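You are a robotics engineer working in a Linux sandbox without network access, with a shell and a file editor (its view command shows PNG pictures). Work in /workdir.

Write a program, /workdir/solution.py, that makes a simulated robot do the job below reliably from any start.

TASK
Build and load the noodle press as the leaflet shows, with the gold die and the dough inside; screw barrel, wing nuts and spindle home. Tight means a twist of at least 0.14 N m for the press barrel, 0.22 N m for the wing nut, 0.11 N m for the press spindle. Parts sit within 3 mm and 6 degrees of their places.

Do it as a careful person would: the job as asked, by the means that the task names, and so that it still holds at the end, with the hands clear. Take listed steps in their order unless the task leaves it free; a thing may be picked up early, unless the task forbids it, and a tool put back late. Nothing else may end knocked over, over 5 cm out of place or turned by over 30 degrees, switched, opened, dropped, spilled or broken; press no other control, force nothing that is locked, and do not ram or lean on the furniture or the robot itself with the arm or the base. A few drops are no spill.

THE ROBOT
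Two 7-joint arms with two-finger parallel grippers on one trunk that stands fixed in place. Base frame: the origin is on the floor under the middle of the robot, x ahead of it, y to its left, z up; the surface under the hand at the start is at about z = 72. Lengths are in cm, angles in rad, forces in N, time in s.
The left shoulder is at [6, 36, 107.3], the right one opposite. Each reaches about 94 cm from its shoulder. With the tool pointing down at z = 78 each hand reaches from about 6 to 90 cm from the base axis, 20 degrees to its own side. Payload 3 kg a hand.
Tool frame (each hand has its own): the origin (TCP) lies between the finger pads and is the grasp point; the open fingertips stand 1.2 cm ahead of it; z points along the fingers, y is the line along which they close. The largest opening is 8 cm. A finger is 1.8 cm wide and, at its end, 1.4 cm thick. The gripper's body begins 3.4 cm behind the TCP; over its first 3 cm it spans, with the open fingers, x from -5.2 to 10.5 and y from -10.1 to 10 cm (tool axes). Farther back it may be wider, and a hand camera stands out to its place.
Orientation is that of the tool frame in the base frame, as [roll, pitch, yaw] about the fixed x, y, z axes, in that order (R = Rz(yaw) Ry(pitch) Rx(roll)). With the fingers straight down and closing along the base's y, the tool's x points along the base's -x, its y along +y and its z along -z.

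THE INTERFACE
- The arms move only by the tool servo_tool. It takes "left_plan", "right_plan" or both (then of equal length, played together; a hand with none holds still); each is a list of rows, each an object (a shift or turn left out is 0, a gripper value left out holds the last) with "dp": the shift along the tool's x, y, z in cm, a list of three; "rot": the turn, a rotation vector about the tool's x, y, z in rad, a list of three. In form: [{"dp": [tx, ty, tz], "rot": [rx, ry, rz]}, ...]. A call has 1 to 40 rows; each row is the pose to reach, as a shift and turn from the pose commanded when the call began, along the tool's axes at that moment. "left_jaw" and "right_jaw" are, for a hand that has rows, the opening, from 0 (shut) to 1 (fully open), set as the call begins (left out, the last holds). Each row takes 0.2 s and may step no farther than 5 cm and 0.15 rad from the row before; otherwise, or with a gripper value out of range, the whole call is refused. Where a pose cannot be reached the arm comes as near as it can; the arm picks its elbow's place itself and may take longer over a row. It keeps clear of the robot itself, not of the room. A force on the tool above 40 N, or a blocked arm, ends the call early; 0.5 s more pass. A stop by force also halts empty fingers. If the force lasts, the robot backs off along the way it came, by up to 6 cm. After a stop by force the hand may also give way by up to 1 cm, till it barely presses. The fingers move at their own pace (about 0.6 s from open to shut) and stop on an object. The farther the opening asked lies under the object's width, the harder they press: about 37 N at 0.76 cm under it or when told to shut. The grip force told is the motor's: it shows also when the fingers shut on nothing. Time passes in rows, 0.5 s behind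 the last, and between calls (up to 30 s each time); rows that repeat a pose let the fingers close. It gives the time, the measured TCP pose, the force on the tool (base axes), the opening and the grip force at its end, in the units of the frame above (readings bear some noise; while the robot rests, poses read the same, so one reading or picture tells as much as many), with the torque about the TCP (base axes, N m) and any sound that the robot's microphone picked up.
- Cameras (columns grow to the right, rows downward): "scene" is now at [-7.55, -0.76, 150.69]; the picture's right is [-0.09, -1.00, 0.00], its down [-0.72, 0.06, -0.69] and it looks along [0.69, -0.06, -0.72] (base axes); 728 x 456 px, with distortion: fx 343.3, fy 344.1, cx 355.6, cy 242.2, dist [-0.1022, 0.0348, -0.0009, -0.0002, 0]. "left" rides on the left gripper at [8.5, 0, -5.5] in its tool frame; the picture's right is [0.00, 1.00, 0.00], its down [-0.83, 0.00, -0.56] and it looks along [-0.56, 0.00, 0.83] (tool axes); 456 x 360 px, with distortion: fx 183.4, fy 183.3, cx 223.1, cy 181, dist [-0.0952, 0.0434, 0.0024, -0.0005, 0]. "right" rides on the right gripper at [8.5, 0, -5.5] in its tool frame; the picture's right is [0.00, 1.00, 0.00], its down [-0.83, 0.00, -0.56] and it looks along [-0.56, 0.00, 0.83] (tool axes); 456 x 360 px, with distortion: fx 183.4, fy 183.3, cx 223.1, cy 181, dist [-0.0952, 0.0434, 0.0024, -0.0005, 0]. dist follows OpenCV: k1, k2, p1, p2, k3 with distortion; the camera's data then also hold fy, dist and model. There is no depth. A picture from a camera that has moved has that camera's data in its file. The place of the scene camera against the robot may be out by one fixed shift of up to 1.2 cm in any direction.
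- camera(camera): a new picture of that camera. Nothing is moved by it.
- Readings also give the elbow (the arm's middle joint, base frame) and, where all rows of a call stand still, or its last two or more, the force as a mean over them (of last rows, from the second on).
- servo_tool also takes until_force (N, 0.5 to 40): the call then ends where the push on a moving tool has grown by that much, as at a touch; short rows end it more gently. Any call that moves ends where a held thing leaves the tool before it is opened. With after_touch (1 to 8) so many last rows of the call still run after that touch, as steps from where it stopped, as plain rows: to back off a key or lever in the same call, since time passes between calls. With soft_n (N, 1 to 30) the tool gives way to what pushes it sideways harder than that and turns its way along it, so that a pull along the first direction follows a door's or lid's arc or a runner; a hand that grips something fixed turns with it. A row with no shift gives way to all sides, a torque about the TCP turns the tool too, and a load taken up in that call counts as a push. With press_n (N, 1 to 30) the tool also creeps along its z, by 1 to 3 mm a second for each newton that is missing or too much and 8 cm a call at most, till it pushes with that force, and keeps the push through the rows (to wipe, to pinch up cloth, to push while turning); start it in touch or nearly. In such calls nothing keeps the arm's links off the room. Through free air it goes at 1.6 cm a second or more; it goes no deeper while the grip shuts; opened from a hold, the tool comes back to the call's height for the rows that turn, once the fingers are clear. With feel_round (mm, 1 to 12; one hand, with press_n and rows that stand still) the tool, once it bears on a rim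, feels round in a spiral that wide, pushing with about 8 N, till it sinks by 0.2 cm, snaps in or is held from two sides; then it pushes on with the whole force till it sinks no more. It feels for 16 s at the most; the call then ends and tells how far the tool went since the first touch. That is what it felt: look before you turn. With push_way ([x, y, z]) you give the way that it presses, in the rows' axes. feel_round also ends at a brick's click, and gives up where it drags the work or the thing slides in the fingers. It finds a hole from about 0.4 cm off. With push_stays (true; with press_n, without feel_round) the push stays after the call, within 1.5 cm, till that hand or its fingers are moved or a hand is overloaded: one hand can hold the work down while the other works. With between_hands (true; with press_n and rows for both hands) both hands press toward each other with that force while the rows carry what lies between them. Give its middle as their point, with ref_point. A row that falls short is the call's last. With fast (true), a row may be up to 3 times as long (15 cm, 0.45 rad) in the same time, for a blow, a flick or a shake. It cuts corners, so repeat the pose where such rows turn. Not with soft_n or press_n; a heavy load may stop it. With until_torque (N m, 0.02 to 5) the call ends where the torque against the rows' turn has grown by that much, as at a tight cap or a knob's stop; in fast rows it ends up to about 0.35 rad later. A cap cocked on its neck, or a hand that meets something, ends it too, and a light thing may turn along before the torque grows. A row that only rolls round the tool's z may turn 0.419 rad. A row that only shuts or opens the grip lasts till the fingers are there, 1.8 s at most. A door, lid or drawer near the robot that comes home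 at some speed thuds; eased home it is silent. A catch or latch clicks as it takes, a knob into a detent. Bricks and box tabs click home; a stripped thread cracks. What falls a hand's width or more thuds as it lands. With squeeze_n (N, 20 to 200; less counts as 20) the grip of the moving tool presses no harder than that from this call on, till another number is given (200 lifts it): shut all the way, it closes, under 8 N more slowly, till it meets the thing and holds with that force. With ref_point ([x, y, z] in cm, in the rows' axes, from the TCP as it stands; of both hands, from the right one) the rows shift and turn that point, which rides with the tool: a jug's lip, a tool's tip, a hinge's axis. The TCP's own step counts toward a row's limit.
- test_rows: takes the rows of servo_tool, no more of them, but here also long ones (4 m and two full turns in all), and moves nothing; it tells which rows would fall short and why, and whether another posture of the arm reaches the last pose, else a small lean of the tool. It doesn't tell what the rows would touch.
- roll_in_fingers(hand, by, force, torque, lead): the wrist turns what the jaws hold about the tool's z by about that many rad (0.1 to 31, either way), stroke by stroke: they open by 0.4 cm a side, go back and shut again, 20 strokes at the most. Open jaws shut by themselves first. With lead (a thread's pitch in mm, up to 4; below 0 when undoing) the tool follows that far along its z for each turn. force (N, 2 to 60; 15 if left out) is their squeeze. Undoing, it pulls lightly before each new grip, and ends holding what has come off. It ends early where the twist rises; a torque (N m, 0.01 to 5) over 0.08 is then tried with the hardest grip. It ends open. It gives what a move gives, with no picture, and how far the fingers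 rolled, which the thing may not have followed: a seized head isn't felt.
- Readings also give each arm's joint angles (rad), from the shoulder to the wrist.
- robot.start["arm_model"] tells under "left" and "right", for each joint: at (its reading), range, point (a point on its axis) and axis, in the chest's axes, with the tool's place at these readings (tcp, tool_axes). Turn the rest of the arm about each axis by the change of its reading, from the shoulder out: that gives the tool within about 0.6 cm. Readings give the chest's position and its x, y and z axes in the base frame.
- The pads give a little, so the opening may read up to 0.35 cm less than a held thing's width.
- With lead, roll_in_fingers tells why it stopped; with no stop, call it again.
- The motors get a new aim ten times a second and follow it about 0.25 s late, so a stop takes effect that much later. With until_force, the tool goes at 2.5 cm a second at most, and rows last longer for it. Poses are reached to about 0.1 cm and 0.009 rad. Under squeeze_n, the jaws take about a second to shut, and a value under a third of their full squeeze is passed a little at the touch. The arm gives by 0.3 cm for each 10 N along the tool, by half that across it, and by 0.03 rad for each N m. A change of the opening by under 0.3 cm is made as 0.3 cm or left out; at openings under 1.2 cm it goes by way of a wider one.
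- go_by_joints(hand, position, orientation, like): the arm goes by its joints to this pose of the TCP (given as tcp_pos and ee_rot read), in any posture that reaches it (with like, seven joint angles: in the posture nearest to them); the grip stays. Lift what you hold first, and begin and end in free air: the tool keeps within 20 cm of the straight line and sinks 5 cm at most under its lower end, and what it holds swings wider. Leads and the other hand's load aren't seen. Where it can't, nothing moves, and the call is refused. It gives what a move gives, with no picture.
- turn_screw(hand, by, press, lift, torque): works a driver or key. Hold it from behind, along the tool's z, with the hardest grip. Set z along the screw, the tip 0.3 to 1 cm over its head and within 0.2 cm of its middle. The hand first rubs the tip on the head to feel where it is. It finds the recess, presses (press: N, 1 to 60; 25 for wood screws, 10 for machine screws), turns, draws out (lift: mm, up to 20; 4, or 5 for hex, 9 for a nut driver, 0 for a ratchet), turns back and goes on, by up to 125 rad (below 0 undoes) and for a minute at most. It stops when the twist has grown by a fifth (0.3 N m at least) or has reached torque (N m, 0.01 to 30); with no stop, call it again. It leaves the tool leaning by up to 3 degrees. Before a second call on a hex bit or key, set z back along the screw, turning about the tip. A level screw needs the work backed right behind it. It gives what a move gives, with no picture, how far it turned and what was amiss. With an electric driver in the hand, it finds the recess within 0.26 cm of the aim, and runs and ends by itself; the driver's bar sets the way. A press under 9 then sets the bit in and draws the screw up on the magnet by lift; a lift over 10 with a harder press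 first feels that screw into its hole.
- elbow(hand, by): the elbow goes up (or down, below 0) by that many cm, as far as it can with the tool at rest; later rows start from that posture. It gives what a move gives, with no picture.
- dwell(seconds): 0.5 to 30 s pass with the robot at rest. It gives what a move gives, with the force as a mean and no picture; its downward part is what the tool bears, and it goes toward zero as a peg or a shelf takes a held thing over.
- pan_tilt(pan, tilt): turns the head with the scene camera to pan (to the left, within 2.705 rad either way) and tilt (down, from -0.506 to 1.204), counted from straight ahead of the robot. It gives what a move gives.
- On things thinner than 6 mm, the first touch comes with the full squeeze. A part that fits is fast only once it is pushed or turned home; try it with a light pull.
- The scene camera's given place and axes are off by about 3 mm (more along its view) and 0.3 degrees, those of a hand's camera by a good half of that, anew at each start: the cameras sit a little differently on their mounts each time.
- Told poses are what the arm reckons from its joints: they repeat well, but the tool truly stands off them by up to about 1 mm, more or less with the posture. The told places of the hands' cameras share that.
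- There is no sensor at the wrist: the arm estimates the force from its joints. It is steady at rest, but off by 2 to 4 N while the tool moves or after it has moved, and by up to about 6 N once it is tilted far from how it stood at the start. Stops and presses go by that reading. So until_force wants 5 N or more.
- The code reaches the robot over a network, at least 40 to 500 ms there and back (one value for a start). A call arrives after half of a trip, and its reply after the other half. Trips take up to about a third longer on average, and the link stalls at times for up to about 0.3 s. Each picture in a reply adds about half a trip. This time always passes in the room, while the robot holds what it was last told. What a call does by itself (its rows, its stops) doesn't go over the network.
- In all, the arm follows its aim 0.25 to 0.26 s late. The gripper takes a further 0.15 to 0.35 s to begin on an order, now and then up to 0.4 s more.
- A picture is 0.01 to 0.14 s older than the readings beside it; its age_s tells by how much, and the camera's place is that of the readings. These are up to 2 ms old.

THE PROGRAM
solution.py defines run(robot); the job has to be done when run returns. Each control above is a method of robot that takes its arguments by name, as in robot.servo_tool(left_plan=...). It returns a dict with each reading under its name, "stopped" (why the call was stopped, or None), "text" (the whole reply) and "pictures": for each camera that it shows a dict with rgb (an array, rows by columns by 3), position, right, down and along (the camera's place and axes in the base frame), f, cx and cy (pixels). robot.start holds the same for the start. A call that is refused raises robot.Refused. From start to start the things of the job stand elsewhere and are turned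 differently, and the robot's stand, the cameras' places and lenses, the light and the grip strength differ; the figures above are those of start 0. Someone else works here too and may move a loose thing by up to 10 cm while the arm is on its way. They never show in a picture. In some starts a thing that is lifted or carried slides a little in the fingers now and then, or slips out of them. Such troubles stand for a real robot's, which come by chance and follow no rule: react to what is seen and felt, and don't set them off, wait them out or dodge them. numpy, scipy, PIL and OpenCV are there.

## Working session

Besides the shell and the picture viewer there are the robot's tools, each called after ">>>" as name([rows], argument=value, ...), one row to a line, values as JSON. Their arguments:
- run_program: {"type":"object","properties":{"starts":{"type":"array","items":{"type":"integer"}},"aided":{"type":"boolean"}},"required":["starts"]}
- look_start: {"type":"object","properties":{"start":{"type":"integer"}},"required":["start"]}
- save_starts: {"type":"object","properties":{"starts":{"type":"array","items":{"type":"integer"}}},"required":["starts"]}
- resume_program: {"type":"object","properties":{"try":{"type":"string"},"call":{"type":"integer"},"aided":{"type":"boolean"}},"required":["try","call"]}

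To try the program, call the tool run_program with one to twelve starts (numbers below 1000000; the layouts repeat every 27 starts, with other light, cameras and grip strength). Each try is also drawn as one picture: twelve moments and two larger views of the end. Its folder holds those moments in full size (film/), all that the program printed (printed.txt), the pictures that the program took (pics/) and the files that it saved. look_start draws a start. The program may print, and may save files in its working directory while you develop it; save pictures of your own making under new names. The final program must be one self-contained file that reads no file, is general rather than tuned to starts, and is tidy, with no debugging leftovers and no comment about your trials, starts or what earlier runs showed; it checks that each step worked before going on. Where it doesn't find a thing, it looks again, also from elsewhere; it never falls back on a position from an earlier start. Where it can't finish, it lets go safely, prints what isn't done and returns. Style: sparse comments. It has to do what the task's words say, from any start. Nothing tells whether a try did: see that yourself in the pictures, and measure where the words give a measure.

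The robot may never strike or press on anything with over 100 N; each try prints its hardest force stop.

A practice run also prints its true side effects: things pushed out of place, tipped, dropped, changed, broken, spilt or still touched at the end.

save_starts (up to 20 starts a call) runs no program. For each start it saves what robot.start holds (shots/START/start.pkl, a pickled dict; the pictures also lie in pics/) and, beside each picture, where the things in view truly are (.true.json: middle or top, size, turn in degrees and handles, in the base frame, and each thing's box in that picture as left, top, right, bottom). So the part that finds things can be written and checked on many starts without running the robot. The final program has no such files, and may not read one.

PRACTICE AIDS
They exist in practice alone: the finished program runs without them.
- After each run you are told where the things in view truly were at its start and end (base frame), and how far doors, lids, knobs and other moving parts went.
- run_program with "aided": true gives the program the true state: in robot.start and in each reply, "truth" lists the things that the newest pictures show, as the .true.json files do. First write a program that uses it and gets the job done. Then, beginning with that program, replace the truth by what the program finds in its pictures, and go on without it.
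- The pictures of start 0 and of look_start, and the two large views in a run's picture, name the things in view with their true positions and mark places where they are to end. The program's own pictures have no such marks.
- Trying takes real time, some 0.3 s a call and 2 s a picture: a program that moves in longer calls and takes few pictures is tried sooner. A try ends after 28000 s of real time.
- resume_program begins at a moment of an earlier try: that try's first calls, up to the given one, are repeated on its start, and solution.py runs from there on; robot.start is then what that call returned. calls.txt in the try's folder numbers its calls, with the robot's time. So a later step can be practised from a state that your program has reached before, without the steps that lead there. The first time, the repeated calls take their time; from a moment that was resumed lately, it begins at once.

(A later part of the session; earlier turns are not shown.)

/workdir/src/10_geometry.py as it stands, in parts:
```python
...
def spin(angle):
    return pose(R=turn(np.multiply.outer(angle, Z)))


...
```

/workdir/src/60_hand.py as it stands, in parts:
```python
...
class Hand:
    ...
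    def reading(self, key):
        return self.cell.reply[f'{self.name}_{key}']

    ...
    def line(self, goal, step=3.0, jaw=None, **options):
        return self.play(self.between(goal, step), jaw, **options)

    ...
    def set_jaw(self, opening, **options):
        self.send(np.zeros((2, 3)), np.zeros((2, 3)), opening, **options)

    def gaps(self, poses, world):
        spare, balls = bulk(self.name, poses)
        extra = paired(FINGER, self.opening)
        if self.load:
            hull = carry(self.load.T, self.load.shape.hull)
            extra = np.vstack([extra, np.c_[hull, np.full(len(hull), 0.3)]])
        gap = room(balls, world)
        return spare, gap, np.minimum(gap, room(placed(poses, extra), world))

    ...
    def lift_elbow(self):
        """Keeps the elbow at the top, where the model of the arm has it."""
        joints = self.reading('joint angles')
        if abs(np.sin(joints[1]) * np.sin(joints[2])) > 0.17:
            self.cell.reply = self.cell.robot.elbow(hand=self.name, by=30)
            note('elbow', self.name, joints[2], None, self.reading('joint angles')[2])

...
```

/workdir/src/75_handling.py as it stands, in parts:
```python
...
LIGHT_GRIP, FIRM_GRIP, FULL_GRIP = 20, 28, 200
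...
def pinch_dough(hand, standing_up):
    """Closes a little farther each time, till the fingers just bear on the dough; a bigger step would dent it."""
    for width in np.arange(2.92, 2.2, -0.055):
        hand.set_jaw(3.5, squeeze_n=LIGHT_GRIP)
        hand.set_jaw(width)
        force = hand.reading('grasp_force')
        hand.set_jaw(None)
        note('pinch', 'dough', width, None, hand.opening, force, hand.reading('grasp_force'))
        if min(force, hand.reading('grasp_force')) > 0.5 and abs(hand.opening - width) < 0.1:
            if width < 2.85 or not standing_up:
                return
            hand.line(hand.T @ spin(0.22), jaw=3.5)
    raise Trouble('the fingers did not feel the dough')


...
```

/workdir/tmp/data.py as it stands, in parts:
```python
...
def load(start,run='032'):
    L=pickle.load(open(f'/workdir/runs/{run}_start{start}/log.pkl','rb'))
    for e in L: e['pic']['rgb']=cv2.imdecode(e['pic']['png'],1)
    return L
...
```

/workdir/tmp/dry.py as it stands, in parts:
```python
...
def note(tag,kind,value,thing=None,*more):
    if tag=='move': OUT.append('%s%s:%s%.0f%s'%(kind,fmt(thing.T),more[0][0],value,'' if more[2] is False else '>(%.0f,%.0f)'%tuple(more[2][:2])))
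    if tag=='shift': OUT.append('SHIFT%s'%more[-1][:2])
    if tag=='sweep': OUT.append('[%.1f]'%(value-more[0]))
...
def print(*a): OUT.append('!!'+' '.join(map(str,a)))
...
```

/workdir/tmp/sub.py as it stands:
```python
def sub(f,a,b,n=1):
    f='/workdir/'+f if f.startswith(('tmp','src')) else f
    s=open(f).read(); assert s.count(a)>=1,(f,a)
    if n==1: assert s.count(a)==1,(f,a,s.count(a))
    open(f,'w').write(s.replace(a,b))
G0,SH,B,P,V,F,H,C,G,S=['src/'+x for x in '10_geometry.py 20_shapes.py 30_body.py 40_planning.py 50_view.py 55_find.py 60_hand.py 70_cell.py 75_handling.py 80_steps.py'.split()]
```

```bash
cd /workdir; python3 - <<'E'
import pickle,glob
for d in sorted(glob.glob('runs/03[2-7]_*')):
    try: R=pickle.load(open(d+'/readings.pkl','rb'))
    except Exception: continue
    out=[]
    for i,r in enumerate(R or []):
        j=[v for k,v in r['opts'].items() if k.endswith('_jaw')]
        if j and 2.2<j[0]*8<2.95 and abs(j[0]*8-2.5)>0.001 and r['opts'].get(r['hand']+'_plan')==2:
            out.append('%.2f(%s)>%.2f/%.1f,%.2f/%.1f[%.1f]'%(j[0]*8,r['opts'].get('squeeze_n'),r['opening'],r['grasp_force'],R[i+1].get('opening',0),R[i+1].get('grasp_force',0),r['time']-R[i-1]['time']))
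    if out: print(d[5:],*out)
E
grep -il "broken" runs/*/*.txt | head; ls runs/038_start14
```

```text
037_start10 2.90(None)>2.92/0.6,0.00/0.0[5.9] 2.90(None)>2.86/0.2,0.00/0.0[2.3] 2.90(None)>2.86/0.0,0.00/0.0[1.7] 2.86(None)>2.86/0.0,0.00/0.0[1.7] 2.86(None)>2.86/0.1,0.00/0.0[1.6] 2.86(None)>2.86/0.0,0.00/0.0[1.5] 2.83(None)>2.88/0.0,0.00/0.0[1.6] 2.83(None)>2.88/0.1,0.00/0.0[1.3] 2.83(None)>2.88/0.1,0.00/0.0[1.3] 2.90(None)>2.88/0.0,0.00/0.0[1.4] 2.90(None)>2.88/0.0,0.00/0.0[1.5] 2.90(None)>2.88/0.0,0.00/0.0[1.5] 2.86(None)>2.88/0.1,0.00/0.0[1.6] 2.86(None)>2.88/0.2,0.00/0.0[1.7] 2.86(None)>2.88/0.0,0.00/0.0[1.4] 2.83(None)>2.80/0.8,0.00/0.0[1.8] 2.83(None)>2.82/0.5,0.00/0.0[1.5] 2.83(None)>2.82/0.0,0.00/0.0[1.4] 2.86(None)>2.82/0.1,0.00/0.0[1.4] 2.86(None)>2.82/0.3,0.00/0.0[1.5] 2.86(None)>2.82/0.0,0.00/0.0[1.8] 2.83(None)>2.82/0.1,0.00/0.0[1.3] 2.83(None)>2.82/0.0,0.00/0.0[1.6] 2.83(None)>2.82/0.0,0.00/0.0[1.6] 2.80(None)>2.82/0.1,0.00/0.0[1.7] 2.80(None)>2.82/0.0,0.00/0.0[1.4] 2.80(None)>2.82/0.2,0.00/0.0[1.6] 2.86(None)>2.82/0.1,0.00/0.0[1.3] 2.86(None)>2.84/0.1,0.00/0.0[1.6] 2.86(None)>2.84/0.1,0.00/0.0[1.6] 2.83(None)>2.84/0.0,0.00/0.0[1.5] 2.83(None)>2.84/0.1,0.00/0.0[1.6] 2.83(None)>2.84/0.0,0.00/0.0[1.7] 2.80(None)>2.84/0.0,0.00/0.0[1.4] 2.80(None)>2.84/0.0,0.00/0.0[1.4] 2.80(None)>2.84/0.1,0.00/0.0[1.5] 2.86(None)>2.84/0.1,0.00/0.0[1.6] 2.86(None)>2.84/0.1,0.00/0.0[1.5] 2.86(None)>2.84/0.0,0.00/0.0[1.6] 2.83(None)>2.84/0.1,0.00/0.0[1.7] 2.83(None)>2.84/0.0,0.00/0.0[1.6] 2.83(None)>2.84/0.0,0.00/0.0[1.5] 2.80(None)>2.84/0.1,0.00/0.0[1.7] 2.80(None)>2.84/0.2,0.00/0.0[1.6] 2.80(None)>2.84/0.1,0.00/0.0[1.6] 2.78(None)>2.78/0.7,0.00/0.0[1.3] 2.78(None)>2.76/0.9,0.00/0.0[1.6] 2.78(None)>2.80/0.9,0.00/0.0[1.5] 2.74(None)>2.76/1.5,0.00/0.0[1.4] 2.74(None)>2.58/2.3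,0.00/0.0[1.4] 2.74(None)>2.78/1.8,0.00/0.0[1.5] 2.78(None)>2.80/0.2,0.00/0.0[6.0] 2.78(None)>2.80/0.5,0.00/0.0[1.5] 2.78(None)>2.80/0.1,0.00/0.0[2.3] 2.74(None)>2.80/3.1,0.00/0.0[1.6] 2.74(None)>2.80/2.7,0.00/0.0[1.6] 2.74(None)>2.78/2.0,0.00/0.0[1.7] 2.78(None)>2.80/0.1,0.00/0.0[6.0] 2.78(None)>2.82/0.1,0.00/0.0[1.8] 2.78(None)>2.82/0.0,0.00/0.0[1.5] 2.74(None)>2.80/1.6,0.00/0.0[1.8] 2.74(None)>2.80/2.7,0.00/0.0[1.5] 2.74(None)>2.78/2.2,0.00/0.0[1.4]
037_start14 2.90(None)>2.89/0.8,0.00/0.0[2.0] 2.90(None)>2.91/0.1,0.00/0.0[1.2] 2.90(None)>2.91/0.7,0.00/0.0[1.4] 2.86(None)>2.86/1.1,0.00/0.0[1.3] 2.86(None)>2.86/0.7,0.00/0.0[1.2] 2.86(None)>2.81/0.0,0.00/0.0[1.9] 2.83(None)>2.81/0.1,0.00/0.0[1.5] 2.83(None)>2.81/0.0,0.00/0.0[1.4] 2.83(None)>2.81/0.1,0.00/0.0[1.1] 2.90(None)>2.91/0.0,0.00/0.0[1.2] 2.90(None)>2.91/0.0,0.00/0.0[1.2] 2.90(None)>2.91/0.1,0.00/0.0[1.4] 2.86(None)>2.81/0.1,0.00/0.0[1.4] 2.86(None)>2.81/0.0,0.00/0.0[1.2] 2.86(None)>2.81/0.1,0.00/0.0[1.4] 2.83(None)>2.81/0.0,0.00/0.0[1.2] 2.83(None)>2.81/0.0,0.00/0.0[1.5] 2.83(None)>2.81/0.1,0.00/0.0[1.3] 2.86(None)>2.81/0.0,0.00/0.0[1.3] 2.86(None)>2.81/0.1,0.00/0.0[1.4] 2.86(None)>2.83/0.0,0.00/0.0[1.8] 2.83(None)>2.83/0.0,0.00/0.0[1.3] 2.83(None)>2.83/0.0,0.00/0.0[1.4] 2.83(None)>2.83/0.0,0.00/0.0[1.4] 2.80(None)>2.83/0.1,0.00/0.0[1.3] 2.80(None)>2.83/0.0,0.00/0.0[1.4] 2.80(None)>2.83/0.0,0.00/0.0[1.4] 2.86(None)>2.83/0.0,0.00/0.0[1.4] 2.86(None)>2.83/0.1,0.00/0.0[1.2] 2.86(None)>2.83/0.0,0.00/0.0[1.4] 2.83(None)>2.83/0.1,0.00/0.0[1.2] 2.83(None)>2.83/0.1,0.00/0.0[1.1] 2.83(None)>2.81/0.0,0.00/0.0[1.5] 2.80(None)>2.81/0.1,0.00/0.0[1.4] 2.80(None)>2.81/0.0,0.00/0.0[1.2] 2.80(None)>2.81/0.0,0.00/0.0[1.3] 2.86(None)>2.81/0.0,0.00/0.0[1.5] 2.86(None)>2.81/0.1,0.00/0.0[1.2] 2.86(None)>2.81/0.0,0.00/0.0[1.4] 2.83(None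)>2.81/0.1,0.00/0.0[1.4] 2.83(None)>2.81/0.1,0.00/0.0[1.6] 2.83(None)>2.81/0.1,0.00/0.0[1.2] 2.80(None)>2.81/0.0,0.00/0.0[1.6] 2.80(None)>2.81/0.0,0.00/0.0[1.2] 2.80(None)>2.81/0.0,0.00/0.0[1.3] 2.78(None)>2.81/0.1,0.00/0.0[1.4] 2.78(None)>2.81/0.0,0.00/0.0[1.4] 2.78(None)>2.81/0.0,0.00/0.0[1.4] 2.74(None)>2.73/0.8,0.00/0.0[1.1] 2.74(None)>2.76/0.6,0.00/0.0[1.2] 2.74(None)>2.83/0.0,0.00/0.0[1.4] 2.78(None)>2.76/0.3,0.00/0.0[1.6] 2.78(None)>2.76/0.1,0.00/0.0[1.2] 2.78(None)>2.76/0.1,0.00/0.0[1.6] 2.74(None)>2.76/0.1,0.00/0.0[1.4] 2.74(None)>2.76/0.0,0.00/0.0[1.4] 2.74(None)>2.76/0.0,0.00/0.0[1.6] 2.78(None)>2.76/0.1,0.00/0.0[1.1] 2.78(None)>2.76/0.0,0.00/0.0[1.4] 2.78(None)>2.76/0.0,0.00/0.0[1.6] 2.74(None)>2.76/0.0,0.00/0.0[1.4] 2.74(None)>2.76/0.1,0.00/0.0[1.6] 2.74(None)>2.76/0.0,0.00/0.0[1.4]
037_start15 2.90(None)>2.92/0.5,0.00/0.0[5.8] 2.90(None)>2.86/0.0,0.00/0.0[2.1] 2.90(None)>2.86/0.1,0.00/0.0[1.4] 2.86(None)>2.86/0.0,0.00/0.0[1.4] 2.86(None)>2.86/0.0,0.00/0.0[1.2] 2.86(None)>2.86/0.1,0.00/0.0[1.2] 2.83(None)>2.86/0.0,0.00/0.0[1.4] 2.83(None)>2.86/0.1,0.00/0.0[1.3] 2.83(None)>2.86/0.0,0.00/0.0[1.2] 2.90(None)>2.86/0.1,0.00/0.0[1.4] 2.90(None)>2.86/0.1,0.00/0.0[1.2] 2.90(None)>2.86/0.0,0.00/0.0[1.2] 2.86(None)>2.86/0.1,0.00/0.0[1.2] 2.86(None)>2.86/0.1,0.00/0.0[1.4] 2.86(None)>2.86/0.1,0.00/0.0[1.2] 2.83(None)>2.86/0.0,0.00/0.0[1.4] 2.83(None)>2.86/0.1,0.00/0.0[1.5] 2.83(None)>2.86/0.1,0.00/0.0[1.4] 2.86(None)>2.86/0.1,0.00/0.0[1.4] 2.86(None)>2.86/0.1,0.00/0.0[1.4] 2.86(None)>2.86/0.0,0.00/0.0[1.5] 2.83(None)>2.86/0.0,0.00/0.0[1.2] 2.83(None)>2.86/0.0,0.00/0.0[1.4] 2.83(None)>2.86/0.1,0.00/0.0[1.4] 2.80(None)>2.79/0.2,0.00/0.0[1.4] 2.80(None)>2.79/0.2,0.00/0.0[1.4] 2.80(None)>2.82/0.1,0.00/0.0[1.2] 2.86(None)>2.82/0.1,0.00/0.0[1.4] 2.86(None)>2.86/0.4,0.00/0.0[1.4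] 2.86(None)>2.86/0.0,0.00/0.0[1.6] 2.83(None)>2.86/0.0,0.00/0.0[1.2] 2.83(None)>2.86/0.0,0.00/0.0[1.4] 2.83(None)>2.86/0.0,0.00/0.0[1.4] 2.80(None)>2.86/0.1,0.00/0.0[1.4] 2.80(None)>2.86/0.1,0.00/0.0[1.4] 2.80(None)>2.86/0.0,0.00/0.0[1.4] 2.86(None)>2.86/0.0,0.00/0.0[1.4] 2.86(None)>2.86/0.0,0.00/0.0[1.4] 2.86(None)>2.86/0.2,0.00/0.0[1.2] 2.83(None)>2.86/0.1,0.00/0.0[1.4] 2.83(None)>2.86/0.0,0.00/0.0[1.4] 2.83(None)>2.86/0.1,0.00/0.0[1.2] 2.80(None)>2.86/0.1,0.00/0.0[1.2] 2.80(None)>2.86/0.1,0.00/0.0[1.6] 2.80(None)>2.86/0.0,0.00/0.0[1.4] 2.78(None)>2.75/0.8,0.00/0.0[1.2] 2.78(None)>2.79/0.5,0.00/0.0[1.5] 2.78(None)>2.79/0.6,0.00/0.0[1.2] 2.74(None)>2.72/1.0,0.00/0.0[1.4] 2.74(None)>2.75/1.0,0.00/0.0[1.4] 2.74(None)>2.58/1.2,0.00/0.0[1.7] 2.78(None)>2.82/0.0,0.00/0.0[5.8] 2.78(None)>2.82/0.1,0.00/0.0[5.8] 2.78(None)>2.58/1.4,0.00/0.0[1.6] 2.74(None)>2.72/1.0,0.00/0.0[1.5] 2.74(None)>2.75/0.4,0.00/0.0[1.8] 2.74(None)>2.72/0.0,0.00/0.0[1.9] 2.78(None)>2.72/0.0,0.00/0.0[1.2] 2.78(None)>2.72/0.0,0.00/0.0[1.4] 2.78(None)>2.72/0.2,0.00/0.0[1.4] 2.74(None)>2.75/0.0,0.00/0.0[1.2] 2.74(None)>2.75/0.0,0.00/0.0[1.4] 2.74(None)>2.75/0.1,0.00/0.0[1.5]
037_start16 2.90(None)>2.93/0.1,0.00/0.0[1.4] 2.90(None)>2.93/0.1,0.00/0.0[1.6] 2.90(None)>2.93/0.2,0.00/0.0[1.8] 2.86(None)>2.85/0.8,0.00/0.0[1.6] 2.86(None)>2.89/0.1,0.00/0.0[2.3] 2.86(None)>2.89/0.2,0.00/0.0[1.5] 2.83(None)>2.89/0.0,0.00/0.0[1.6] 2.83(None)>2.89/0.0,0.00/0.0[1.4] 2.83(None)>2.89/0.0,0.00/0.0[1.4] 2.90(None)>2.93/0.0,0.00/0.0[1.8] 2.90(None)>2.93/0.1,0.00/0.0[1.3] 2.90(None)>2.93/0.0,0.00/0.0[1.6] 2.86(None)>2.81/0.1,0.00/0.0[1.7] 2.86(None)>2.81/0.0,0.00/0.0[1.7] 2.86(None)>2.81/0.0,0.00/0.0[1.6] 2.83(None)>2.81/0.0,0.00/0.0[1.4] 2.83(None)>2.81/0.0,0.00/0.0[1.9] 2.83(None)>2.81/0.1,0.00/0.0[1.6] 2.86(None)>2.81/0.0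,0.00/0.0[1.6] 2.86(None)>2.81/0.1,0.00/0.0[1.4] 2.86(None)>2.85/0.0,0.00/0.0[1.5] 2.83(None)>2.85/0.0,0.00/0.0[1.7] 2.83(None)>2.85/0.1,0.00/0.0[1.6] 2.83(None)>2.85/0.0,0.00/0.0[1.4] 2.80(None)>2.85/0.0,0.00/0.0[1.8] 2.80(None)>2.85/0.1,0.00/0.0[1.7] 2.80(None)>2.85/0.0,0.00/0.0[1.4] 2.86(None)>2.85/0.1,0.00/0.0[1.6] 2.86(None)>2.85/0.0,0.00/0.0[1.8] 2.86(None)>2.81/0.0,0.00/0.0[1.8] 2.83(None)>2.81/0.1,0.00/0.0[1.4] 2.83(None)>2.81/0.1,0.00/0.0[1.5] 2.83(None)>2.81/0.0,0.00/0.0[1.7] 2.80(None)>2.81/0.0,0.00/0.0[1.6] 2.80(None)>2.77/0.7,0.00/0.0[1.7] 2.80(None)>2.77/0.3,0.00/0.0[1.8] 2.86(None)>2.89/0.0,0.00/0.0[1.4] 2.86(None)>2.89/0.0,0.00/0.0[1.8] 2.86(None)>2.89/0.1,0.00/0.0[1.6] 2.83(None)>2.89/0.0,0.00/0.0[1.4] 2.83(None)>2.89/0.1,0.00/0.0[1.3] 2.83(None)>2.81/0.0,0.00/0.0[1.6] 2.80(None)>2.89/0.0,0.00/0.0[1.7] 2.80(None)>2.77/0.5,0.00/0.0[1.8] 2.80(None)>2.77/0.3,0.00/0.0[1.4] 2.78(None)>2.77/0.0,0.00/0.0[1.6] 2.78(None)>2.77/0.1,0.00/0.0[1.8] 2.78(None)>2.89/0.1,0.00/0.0[1.6] 2.74(None)>2.77/0.0,0.00/0.0[1.4] 2.74(None)>2.77/1.2,0.00/0.0[1.8] 2.74(None)>2.89/0.0,0.00/0.0[1.6] 2.78(None)>2.89/0.1,0.00/0.0[1.6] 2.78(None)>2.77/0.5,0.00/0.0[1.7] 2.78(None)>2.77/0.1,0.00/0.0[1.8] 2.74(None)>2.77/0.1,0.00/0.0[1.8] 2.74(None)>2.77/0.0,0.00/0.0[1.5] 2.74(None)>2.89/0.1,0.00/0.0[1.6] 2.78(None)>2.81/0.0,0.00/0.0[1.8] 2.78(None)>2.81/0.1,0.00/0.0[1.4] 2.78(None)>2.81/0.1,0.00/0.0[1.4] 2.74(None)>2.74/0.5,0.00/0.0[1.4] 2.74(None)>2.74/0.4,0.00/0.0[1.6] 2.74(None)>2.77/1.2,0.00/0.0[1.8]
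037_start18 2.90(None)>3.01/0.0,0.00/0.0[2.1] 2.90(None)>2.91/0.2,0.00/0.0[5.8] 2.90(None)>2.70/1.7,0.00/0.0[1.6] 2.86(None)>2.69/2.5,0.00/0.0[1.2] 2.86(None)>2.69/1.8,0.00/0.0[1.4] 2.86(None)>2.69/1.7,0.00/0.0[1.4] 2.83(None)>2.66/1.6,0.00/0.0[1.5] 2.83(None)>2.83/0.0,0.00/0.0[2.2] 2.83(None)>2.85/0.0,0.00/0.0[1.8] 2.90(None)>2.94/0.1,0.00/0.0[1.4] 2.90(None)>2.94/0.0,0.00/0.0[1.2] 2.90(None)>2.94/0.0,0.00/0.0[1.2] 2.86(None)>2.85/0.1,0.00/0.0[1.6] 2.86(None)>2.85/0.0,0.00/0.0[1.4] 2.86(None)>2.85/0.1,0.00/0.0[1.4] 2.83(None)>2.85/0.0,0.00/0.0[1.3] 2.83(None)>2.85/0.1,0.00/0.0[1.7] 2.83(None)>2.85/0.1,0.00/0.0[1.3] 2.86(None)>2.85/0.0,0.00/0.0[1.4] 2.86(None)>2.85/0.1,0.00/0.0[1.4] 2.86(None)>2.86/0.0,0.00/0.0[1.6] 2.83(None)>2.86/0.0,0.00/0.0[1.4] 2.83(None)>2.86/0.0,0.00/0.0[1.5] 2.83(None)>2.86/0.2,0.00/0.0[1.4] 2.80(None)>2.77/0.1,0.00/0.0[1.2] 2.80(None)>2.77/0.0,0.00/0.0[1.6] 2.80(None)>2.86/0.0,0.00/0.0[1.4] 2.86(None)>2.86/0.1,0.00/0.0[1.4] 2.86(None)>2.82/0.0,0.00/0.0[1.6] 2.86(None)>2.82/0.1,0.00/0.0[1.2] 2.83(None)>2.82/0.0,0.00/0.0[1.2] 2.83(None)>2.82/0.1,0.00/0.0[1.5] 2.83(None)>2.82/0.1,0.00/0.0[1.2] 2.80(None)>2.82/0.1,0.00/0.0[1.2] 2.80(None)>2.82/0.1,0.00/0.0[1.8] 2.80(None)>2.82/0.0,0.00/0.0[1.3] 2.86(None)>2.82/0.0,0.00/0.0[1.4] 2.86(None)>2.82/0.0,0.00/0.0[1.2] 2.86(None)>2.82/0.1,0.00/0.0[1.2] 2.83(None)>2.85/0.0,0.00/0.0[1.7] 2.83(None)>2.85/0.1,0.00/0.0[1.3] 2.83(None)>2.85/0.0,0.00/0.0[1.3] 2.80(None)>2.85/0.1,0.00/0.0[1.4] 2.80(None)>2.85/0.1,0.00/0.0[1.2] 2.80(None)>2.88/0.0,0.00/0.0[1.7] 2.78(None)>2.78/0.0,0.00/0.0[1.8] 2.78(None)>2.78/0.0,0.00/0.0[1.4] 2.78(None)>2.82/0.0,0.00/0.0[1.4] 2.74(None)>2.70/0.1,0.00/0.0[1.9] 2.74(None)>2.70/0.1,0.00/0.0[1.4] 2.74(None)>2.82/0.0,0.00/0.0[1.4] 2.78(None)>2.82/0.1,0.00/0.0[1.2] 2.78(None)>2.82/0.1,0.00/0.0[1.2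] 2.78(None)>2.82/0.0,0.00/0.0[1.6] 2.74(None)>2.70/0.1,0.00/0.0[1.4] 2.74(None)>2.74/0.1,0.00/0.0[1.6] 2.74(None)>2.83/0.1,0.00/0.0[1.3] 2.78(None)>2.83/0.1,0.00/0.0[1.4] 2.78(None)>2.74/0.0,0.00/0.0[1.2] 2.78(None)>2.74/0.1,0.00/0.0[1.7] 2.74(None)>2.74/0.2,0.00/0.0[1.2] 2.74(None)>2.83/0.2,0.00/0.0[1.4] 2.74(None)>2.74/0.1,0.00/0.0[1.6]
037_start4 2.90(None)>2.69/2.2,0.00/0.0[1.1] 2.90(None)>2.92/1.0,0.00/0.0[1.3] 2.90(None)>2.92/0.6,0.00/0.0[1.6] 2.86(None)>2.69/1.4,0.00/0.0[1.8] 2.86(None)>2.69/1.8,0.00/0.0[1.2] 2.86(None)>2.69/1.9,0.00/0.0[1.1] 2.83(None)>2.69/2.2,0.00/0.0[1.1] 2.83(None)>2.69/1.5,0.00/0.0[1.1] 2.83(None)>2.69/1.8,0.00/0.0[1.6] 2.90(None)>2.92/0.7,0.00/0.0[1.4] 2.90(None)>2.89/1.6,0.00/0.0[1.3] 2.90(None)>2.89/0.6,0.00/0.0[1.3] 2.86(None)>2.69/1.2,0.00/0.0[1.6] 2.86(None)>2.86/0.0,0.00/0.0[1.9] 2.86(None)>2.86/0.1,0.00/0.0[1.1] 2.83(None)>2.86/0.0,0.00/0.0[1.3] 2.83(None)>2.86/0.1,0.00/0.0[1.2] 2.83(None)>2.86/0.1,0.00/0.0[1.4] 2.86(None)>2.86/0.0,0.00/0.0[1.4] 2.86(None)>2.86/0.1,0.00/0.0[1.4] 2.86(None)>2.86/0.0,0.00/0.0[1.2] 2.83(None)>2.82/0.1,0.00/0.0[1.6] 2.83(None)>2.82/0.0,0.00/0.0[1.4] 2.83(None)>2.82/0.1,0.00/0.0[1.2] 2.80(None)>2.82/0.1,0.00/0.0[1.6] 2.80(None)>2.82/0.0,0.00/0.0[1.1] 2.80(None)>2.82/0.1,0.00/0.0[1.3] 2.86(None)>2.82/0.0,0.00/0.0[1.4] 2.86(None)>2.82/0.0,0.00/0.0[1.6] 2.86(None)>2.82/0.0,0.00/0.0[1.8] 2.83(None)>2.82/0.0,0.00/0.0[1.5] 2.83(None)>2.82/0.1,0.00/0.0[1.2] 2.83(None)>2.82/0.0,0.00/0.0[1.2] 2.80(None)>2.82/0.1,0.00/0.0[1.2] 2.80(None)>2.82/0.1,0.00/0.0[1.8] 2.80(None)>2.82/0.0,0.00/0.0[1.3] 2.86(None)>2.82/0.1,0.00/0.0[1.7] 2.86(None)>2.82/0.1,0.00/0.0[1.3] 2.86(None)>2.82/0.1,0.00/0.0[1.2] 2.83(None)>2.82/0.0,0.00/0.0[1.2] 2.83(None)>2.82/0.1,0.00/0.0[1.4] 2.83(None)>2.79/0.0,0.00/0.0[1.3] 2.80(None)>2.86/0.0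,0.00/0.0[1.6] 2.80(None)>2.86/0.0,0.00/0.0[1.1] 2.80(None)>2.86/0.1,0.00/0.0[1.1] 2.78(None)>2.75/0.9,0.00/0.0[1.2] 2.78(None)>2.79/0.4,0.00/0.0[1.4] 2.78(None)>2.79/0.0,0.00/0.0[1.6] 2.74(None)>2.75/1.3,0.00/0.0[1.4] 2.74(None)>2.75/1.3,0.00/0.0[5.7] 2.74(None)>2.79/0.1,0.00/0.0[5.7] 2.78(None)>2.79/0.2,0.00/0.0[1.1] 2.78(None)>2.79/0.1,0.00/0.0[1.8] 2.78(None)>2.79/0.1,0.00/0.0[1.2] 2.74(None)>2.79/0.2,0.00/0.0[1.6] 2.74(None)>2.75/0.9,0.00/0.0[1.3] 2.74(None)>2.75/0.5,0.00/0.0[5.7] 2.78(None)>2.79/0.0,0.00/0.0[1.4] 2.78(None)>2.79/0.2,0.00/0.0[1.2] 2.78(None)>2.79/0.0,0.00/0.0[1.4] 2.74(None)>2.79/0.1,0.00/0.0[1.1] 2.74(None)>2.79/0.1,0.00/0.0[1.7] 2.74(None)>2.89/0.1,0.00/0.0[1.3]
calls.txt
film
film.png
log.pkl
log.txt
pics
printed.txt
readings.pkl
solution.py
```

```bash
cd /workdir; grep -n -A14 "def pinch_dough" src_036/75_handling.py; grep -h -E "(pinch|grip) dough" runs/02[7-9]_*/log.txt runs/03[0-6]_*/log.txt 2>/dev/null | cut -c1-100; grep -n -B2 -A25 "def dough_test" runs/037_start10/solution.py | cut -c1-220
```

```text
 400 #176 v36 grip dough 2.65 1.40 [-0.01 -0.01  0.01]
 264 #137 v27 grip dough 2.78 1.00 [0.02 0.03 0.04]
 269 #114 v25 grip dough 2.96 0.10 [-0.05 -0.08 -0.02]
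 291 #128 v30 grip dough 2.61 2.10 [-0.01  0.02  0.  ]
 338 #141 v27 grip dough 2.81 1.00 [-0.05 -0.04  0.03]
 331 #161 v39 grip dough 2.68 1.40 [-0.01 -0.02  0.03]
 380 #166 v32 grip dough 2.65 1.70 [ 0.03 -0.05  0.07]
 331 #150 v27 grip dough 2.62 2.20 [-0.02 -0.03  0.03]
 333 #153 v29 grip dough 2.66 2.50 [-0.11 -0.04  0.02]
 361 #180 v43 grip dough 2.81 1.00 [ 0.04  0.03 -0.02]
 380 #194 v46 grip dough 2.69 1.60 [-0.01 -0.02 -0.05]
 359 #191 v40 grip dough 2.66 1.70 [-0.07  0.03 -0.03]
 594 #312 v61 grip dough 2.18 12.00 [ 0.03 -0.03  0.07]
 610 #326 v66 grip dough 2.82 0.00 [ 0.04 -0.01 -0.04]
 626 #340 v71 grip dough 2.75 0.00 [0.02 0.06 0.04]
 684 #372 v84 grip dough 2.79 0.00 [-0.07  0.03  0.02]
 700 #386 v89 grip dough 2.79 0.00 [0.01 0.1  0.03]
 753 #418 v102 grip dough 2.82 0.10 [-0.01  0.05  0.01]
 769 #432 v107 grip dough 2.79 0.10 [-0.05  0.06 -0.06]
 451 #172 v38 grip dough 2.81 1.50 [ 0.08 -0.02  0.11]
1987-def tr(h,name):
1988-    h.look(); log('truth',[(t['centre'],t['yaw'],t['tilt']) for t in tl(DEV['last']) if NAMES.get(t['name'])==name])
1989:def dough_test(cell):
1990-    h=cell.hands['right']; d=cell.known('dough'); g=grasps(d,cell.obstacles(d),['right'],'seat')[0]
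1991-    h.go(shifted(g.T,5*Z),4.6); h.touch_down(g.T,8,0.45); h.settle(g.T)
1992-    rng=np.random.default_rng(int(d.p[0]*10))
1993-    for askeds in [(2.95,2.9,2.86,2.83)]*2+[(2.86,2.83,2.8)]*3+[(2.78,2.74)]*3:
1994-        for asked in askeds:
1995-            for sq,via in rng.permutation([(20,3.35),(200,3.35),(20,4.2)]):
1996-                h.set_jaw(float(via),squeeze_n=float(sq)); o0=h.opening; t0=cell.reply['time']
1997-                h.set_jaw(asked); o1,f1,t1=h.opening,h.reading('grasp_force'),cell.reply['time']-t0
1998-                cell.reply=cell.robot.dwell(seconds=0.5)
1999-                log('D %.2f %d %.2f from %.2f -> %.2f %.1f in %.1f then %.2f %.1f'%(asked,sq,via,o0,o1,f1,t1,h.opening,h.reading('grasp_force')))
2000-                if h.opening<2.45: h.set_jaw(4.6); h.rise(6); return
2001-    h.set_jaw(4.6); h.rise(6)
2002-def flip_test(cell):
2003-    h=cell.hands['right']; rb=cell.robot
2004-    def byj(T,like):
2005-        try:
2006-            cell.reply=rb.go_by_joints(hand=h.name,position=list(map(float,T[:3,3])),orientation=list(map(float,Rotation.from_matrix(T[:3,:3]).as_euler('xyz'))),like=like); log(cell.reply['text'][:300].replace('\n',
2007-        except rb.Refused as e: log('refused',e)
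2008-    def tryto(T,tag):
2009-        try: h.go(T)
2010-        except Trouble as e: log('trouble',e)
2011-        J(h,tag)
2012-    cell.loose=[]
2013-    J(h,'start')
2014-    for az in np.arange(0,6.28,0.785):
```

```bash
cd /workdir; cat runs/038_start14/printed.txt | cut -c1-400 | tail -20; python3 - <<'E'
import pickle
for d,a,b in (('038_start14',4,30),('038_start15',78,92)):
    print(d)
    for r in pickle.load(open(f'runs/{d}/readings.pkl','rb')):
        if a<=r['call']<=b: print(r['call'],r['name'],round(r['time'],1),{k:(round(v*8,2) if k.endswith('jaw') else v) for k,v in r['opts'].items()},r.get('opening'),r.get('grasp_force'),(r['stopped'] or '')[:80])
E
```

```text
038_start14
4 servo_tool 7.0 {'right_plan': 1} 4.6 0.0 
5 servo_tool 7.9 {'right_plan': 1} 4.6 0.1 
6 servo_tool 10.5 {'until_force': 8.6, 'right_plan': 10} 4.6 0.1 
7 servo_tool 11.7 {'squeeze_n': 20, 'right_plan': 2, 'right_jaw': 3.5} 3.51 0.2 
8 servo_tool 13.1 {'right_plan': 2, 'right_jaw': 2.92} 2.91 0.1 
9 servo_tool 14.0 {'right_plan': 2} 2.91 0.3 
10 servo_tool 15.4 {'squeeze_n': 20, 'right_plan': 2, 'right_jaw': 3.5} 3.51 0.1 
11 servo_tool 16.6 {'right_plan': 2, 'right_jaw': 2.86} 2.86 0.6 
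12 servo_tool 17.6 {'right_plan': 2} 2.86 0.4 
13 servo_tool 19.0 {'squeeze_n': 20, 'right_plan': 2, 'right_jaw': 3.5} 3.56 0.1 
14 servo_tool 20.5 {'right_plan': 2, 'right_jaw': 2.81} 2.68 1.5 
15 servo_tool 21.5 {'right_plan': 2} 2.68 1.5 
16 servo_tool 22.7 {'squeeze_n': 20, 'right_plan': 2, 'right_jaw': 3.5} 3.48 0.1 
17 servo_tool 25.0 {'right_plan': 2, 'right_jaw': 2.75} 2.73 0.1 
18 servo_tool 26.0 {'right_plan': 2} 2.73 0.0 
19 servo_tool 27.4 {'squeeze_n': 20, 'right_plan': 2, 'right_jaw': 3.5} 3.54 0.0 
20 servo_tool 28.8 {'right_plan': 2, 'right_jaw': 2.7} 2.83 0.0 
21 servo_tool 29.8 {'right_plan': 2} 2.83 0.0 
22 servo_tool 31.2 {'squeeze_n': 20, 'right_plan': 2, 'right_jaw': 3.5} 3.54 0.1 
23 servo_tool 32.5 {'right_plan': 2, 'right_jaw': 2.64} 2.83 0.1 
24 servo_tool 33.5 {'right_plan': 2} 2.83 0.1 
25 servo_tool 34.7 {'squeeze_n': 20, 'right_plan': 2, 'right_jaw': 3.5} 3.54 0.0 
26 servo_tool 35.9 {'right_plan': 2, 'right_jaw': 2.59} 2.63 1.0 
27 servo_tool 36.9 {'right_plan': 2} 2.63 0.9 
28 servo_tool 37.6 {'right_plan': 1} 2.63 1.1 
29 servo_tool 39.0 {'right_plan': 3} 2.63 1.2 
30 dwell 42.5 {'seconds': 3} None None 
038_start15
78 servo_tool 119.0 {'right_plan': 2, 'right_jaw': 2.81} 2.86 0.1 
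79 servo_tool 120.0 {'right_plan': 2} 2.86 0.1 
80 servo_tool 121.4 {'squeeze_n': 20, 'right_plan': 2, 'right_jaw': 3.5} 3.54 0.1 
81 servo_tool 122.6 {'right_plan': 2, 'right_jaw': 2.75} 2.62 2.0 
82 servo_tool 123.7 {'right_plan': 2} 2.62 1.7 
83 servo_tool 125.1 {'squeeze_n': 20, 'right_plan': 2, 'right_jaw': 3.5} 3.5 0.0 
84 servo_tool 126.4 {'right_plan': 2, 'right_jaw': 2.7} 2.21 10.9 stopped in row 2 (right hand): the held thing left the tool; the commanded pose 
85 servo_tool 127.4 {'right_plan': 2} 2.72 0.0 
86 servo_tool 128.6 {'squeeze_n': 20, 'right_plan': 2, 'right_jaw': 3.5} 3.54 0.0 
87 servo_tool 130.0 {'right_plan': 2, 'right_jaw': 2.64} 2.65 1.1 
88 servo_tool 131.0 {'right_plan': 2} 2.65 0.8 
89 servo_tool 131.8 {'right_plan': 1} 2.65 1.0 
90 servo_tool 133.1 {'right_plan': 3} 2.65 1.1 
91 dwell 136.7 {'seconds': 3} None None 
92 servo_tool 138.3 {'right_plan': 5} 2.65 1.0 
```

```bash
cd /workdir; cat > /tmp/e.py <<'E'
exec(open('/workdir/tmp/sub.py').read())
sub(G,'''    """Closes a little farther each time, till the fingers just bear on the dough; a bigger step would dent it."""
    for width in np.arange(2.92, 2.2, -0.055):
        hand.set_jaw(3.5, squeeze_n=LIGHT_GRIP)
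        hand.set_jaw(width)
        force = hand.reading('grasp_force')
        hand.set_jaw(None)
        note('pinch', 'dough', width, None, hand.opening, force, hand.reading('grasp_force'))
        if min(force, hand.reading('grasp_force')) > 0.5 and abs(hand.opening - width) < 0.1:
            if width < 2.85 or not standing_up:
                return
            hand.line(hand.T @ spin(0.22), jaw=3.5)
    raise''','''    """Closes till the fingers just bear on the dough; an opening far under its width would dent it."""
    for attempt, width in enumerate([2.82, 2.81, 2.8, 2.78, *np.arange(2.75, 2.2, -0.06)]):
        hand.line(hand.T @ spin(0.2 * (standing_up and attempt in (1, 3))), jaw=3.5 + 0.04 * (attempt % 3), squeeze_n=LIGHT_GRIP)
        hand.set_jaw(width)
        forces = [hand.reading('grasp_force')]
        for _ in range(2):
            hand.wait()
            forces.append(hand.reading('grasp_force'))
        note('pinch', 'dough', width, None, hand.opening, *forces)
        if np.mean(forces[1:]) > 0.55 and min(forces[1:]) > 0.25 and hand.opening < 2.87:
            return
    raise''')
sub(H,'''    def gaps(self, poses, world):''','''    def wait(self):
        self.cell.reply = self.cell.robot.dwell(seconds=0.5)

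    def gaps(self, poses, world):''')
sub(H,'''        if abs(np.sin(joints[1]) * np.sin(joints[2])) > 0.17:''','''        if abs(np.sin(joints[1]) * np.sin(joints[2])) > 0.24:''')
E
python3 /tmp/e.py; grep -h "elbow" runs/038_*/log.txt | head -30; cat tmp/dryall.sh; sed -n 1,200p tmp/dry.py
```

```text
 105 #61 v3 elbow right 0.42 0.31
 212 #125 v7 elbow right 0.39 0.27
 267 #159 v9 elbow right 0.29 0.29
 109 #71 v3 elbow right 0.61 0.19
 104 #66 v3 elbow right 0.28 0.00
 161 #104 v5 elbow right 0.25 0.25
 110 #62 v3 elbow right 0.37 0.24
 166 #93 v5 elbow right 0.31 0.13
 106 #68 v3 elbow right 0.35 0.18
 152 #97 v5 elbow right 0.39 0.28
 104 #68 v3 elbow right 0.33 0.17
 151 #98 v5 elbow right 0.54 0.26
 228 #153 v9 elbow right 0.26 0.06
  23 #10 v2 elbow left 0.30 0.04
  68 #27 v5 elbow right -0.39 -0.21
  72 #30 v6 elbow right -0.26 -0.26
  77 #33 v7 elbow right -0.25 -0.25
cd /workdir; export OMP_NUM_THREADS=1 OPENBLAS_NUM_THREADS=1
python3 tmp/dry.py 0 2 4 6 8 10 12 14 16 18 20 22 24 26 > tmp/p1.txt 2>&1 &
python3 tmp/dry.py 1 3 5 7 9 11 13 15 17 19 21 25 > tmp/p2.txt 2>&1; wait
# kinematic dry run of the whole logic on true layouts
import sys,time,traceback
exec(open('/workdir/tmp/data.py').read())
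np.set_printoptions(precision=1,suppress=True,linewidth=200)
OUT=[]
def fmt(T): return '(%.0f,%.0f)'%(T[0,3],T[1,3])
def note(tag,kind,value,thing=None,*more):
    if tag=='move': OUT.append('%s%s:%s%.0f%s'%(kind,fmt(thing.T),more[0][0],value,'' if more[2] is False else '>(%.0f,%.0f)'%tuple(more[2][:2])))
    if tag=='shift': OUT.append('SHIFT%s'%more[-1][:2])
    if tag=='sweep': OUT.append('[%.1f]'%(value-more[0]))
class Refused(Exception): pass
class Fake:
    Refused=Refused
    def __init__(s):
        s.T={'left':tool([57.5,18.6,104.2],0.),'right':tool([55,-26,104.3],0.)}; s.o={'left':8,'right':8}; s.t=0; s.tw=0; s.roll={h:posture(h,s.T[h])[1] for h in s.T}; s.start=s.reply(); s.tw=0
    def reply(s):
        r=dict(stopped=None,time=s.t)
        for h,T in s.T.items():
            r.update({h+'_tcp_pos':T[:3,3].copy(),h+'_ee_rot':Rotation.from_matrix(T[:3,:3]).as_euler('xyz'),h+'_opening':s.o[h],h+'_grasp_force':20,h+'_contact_force':[0,0,0],h+'_ft_torque':[0,0,s.tw],h+'_joint angles':[0]*6+[float(posture(h,T)[1])]})
        return r
    def servo_tool(s,**k):
        for h in s.T:
            if h+'_plan' in k:
                rows=k[h+'_plan']; assert 1<=len(rows)<=40,len(rows)
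                P=pose([r['dp'] for r in rows],turn(np.array([r['rot'] for r in rows]))); Q=np.concatenate([np.eye(4)[None],P]); d=inv(Q[:-1])@Q[1:]
                w=rotvec(d); only=(norm(d[:,:3,3])<1e-6)&(norm(w[:,:2])<1e-6)
                if (norm(d[:,:3,3])>5).any() or (norm(w)>np.where(only,0.419,0.15)).any(): OUT.append('REFUSED %.2f %.2f'%(norm(d[:,:3,3]).max(),norm(w).max()))
                sp=posture(h,s.T[h]@P)[0].min()
                if sp<-0.6: OUT.append('reach%.1f'%sp)
                s.tw=1.0*(len(rows)==1 and abs(rows[0]['rot'][2]-0.03)<1e-6)
                s.T[h]=s.T[h]@P[-1]; s.t+=0.8+0.2*len(rows)
                if h+'_jaw' in k: s.o[h]=8*k[h+'_jaw'] or WIDTH[0]
        return s.reply()
WIDTH=[1]
def drag_nearer(cell,bar):
    pl=plan_drag(bar,cell.obstacles(bar)); OUT.append('DRAG %s'%(pl and (pl[0],pl[1][:3,3],pl[1][:3,2],pl[1][:3,0],pl[2][:3,3]),))
    if not pl: return False
    h=cell.hands[pl[0]]; h.go(shifted(pl[1],4*Z),0); h.go(shifted(pl[1],2*Z)); h.line(pl[2]); h.rise(5)
    hole=min(carry(bar.T,np.array([[-7,0,0],[7,0,0.]])),key=lambda p:norm(p-pl[1][:3,3])); d=pl[2][:3,3]-pl[1][:3,3]; piv=bar.p-(hole-bar.p)*.6
    bar.T=pose(hole+d,turn(swing(unit(across(hole-piv,Z)),unit(across(hole+d-piv,Z)))))@pose(-hole)@bar.T; bar.T=pose([*bar.p[:2],73.2])@spin(heading(bar.T)); return True
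_grip=grip
def pinch_dough(hand,s): hand.set_jaw(2.78)
def grip(cell,part,grasp): WIDTH[0]=grasp.hold.width; return _grip(cell,part,grasp)
Hand.look=lambda s:None
Cell.locate=lambda s,part,views,within:(part,1)
Cell.follow_stand=lambda *a:1
Cell.follow_load=lambda *a:1
sits_right=lambda *a:True
fit=lambda t,*a,**k:Fit(t,1,100)
def survey(s):
    if s.stand: raise SystemError('survey')
    s.overview_=[h.go(aimed(np.array([*LOOKOUTS[h.name][-1][:2],105]),0,.33),8) for h in sorted(s.hands.values(),key=lambda h:h.name)]
    s.fixed=[t for t in W if t.kind in FIXED[:4]]; s.stand=[t for t in W if t.kind=='stand'][0]; s.home=s.stand.T.copy(); s.loose=[t for t in W if t.kind not in FIXED]; C[0]=s
Cell.survey=survey
_print=print
def print(*a): OUT.append('!!'+' '.join(map(str,a)))
C=[None]
def layout(s):
    L=[]
    for f in glob.glob(f'/workdir/shots/{s}/pics/000_*.true.json'):
        T=json.load(open(f)); L.append(dict(truth=T['things'] if isinstance(T,dict) else T))
    for f in glob.glob(f'/workdir/runs/03[012]_start{s+27}/log.pkl'): L+=pickle.load(open(f,'rb'))[:8]
    L=all_truth(L); exec(open('/workdir/tmp/truthcell.py').read(),globals())
    return from_truth(L)
if __name__=='__main__':
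  for s in (map(int,sys.argv[1:]) if sys.argv[1:] else range(27)):
    W=layout(s); OUT.clear(); t0=time.time(); r=Fake()
    try: run(r)
    except Exception as e: OUT.append('EXC '+traceback.format_exc()[-500:] if not isinstance(e,SystemError) else 'needs survey')
    _print(s,'y0 %.0f'%C[0].home[1,3],'off',(C[0].stand.p-C[0].home[:3,3])[:2],'%.0fdeg'%np.degrees(heading(C[0].stand.T)-heading(C[0].home)),'%.0fs cpu %.0fs'%(r.t,time.time()-t0),' '.join(OUT),flush=True)
```

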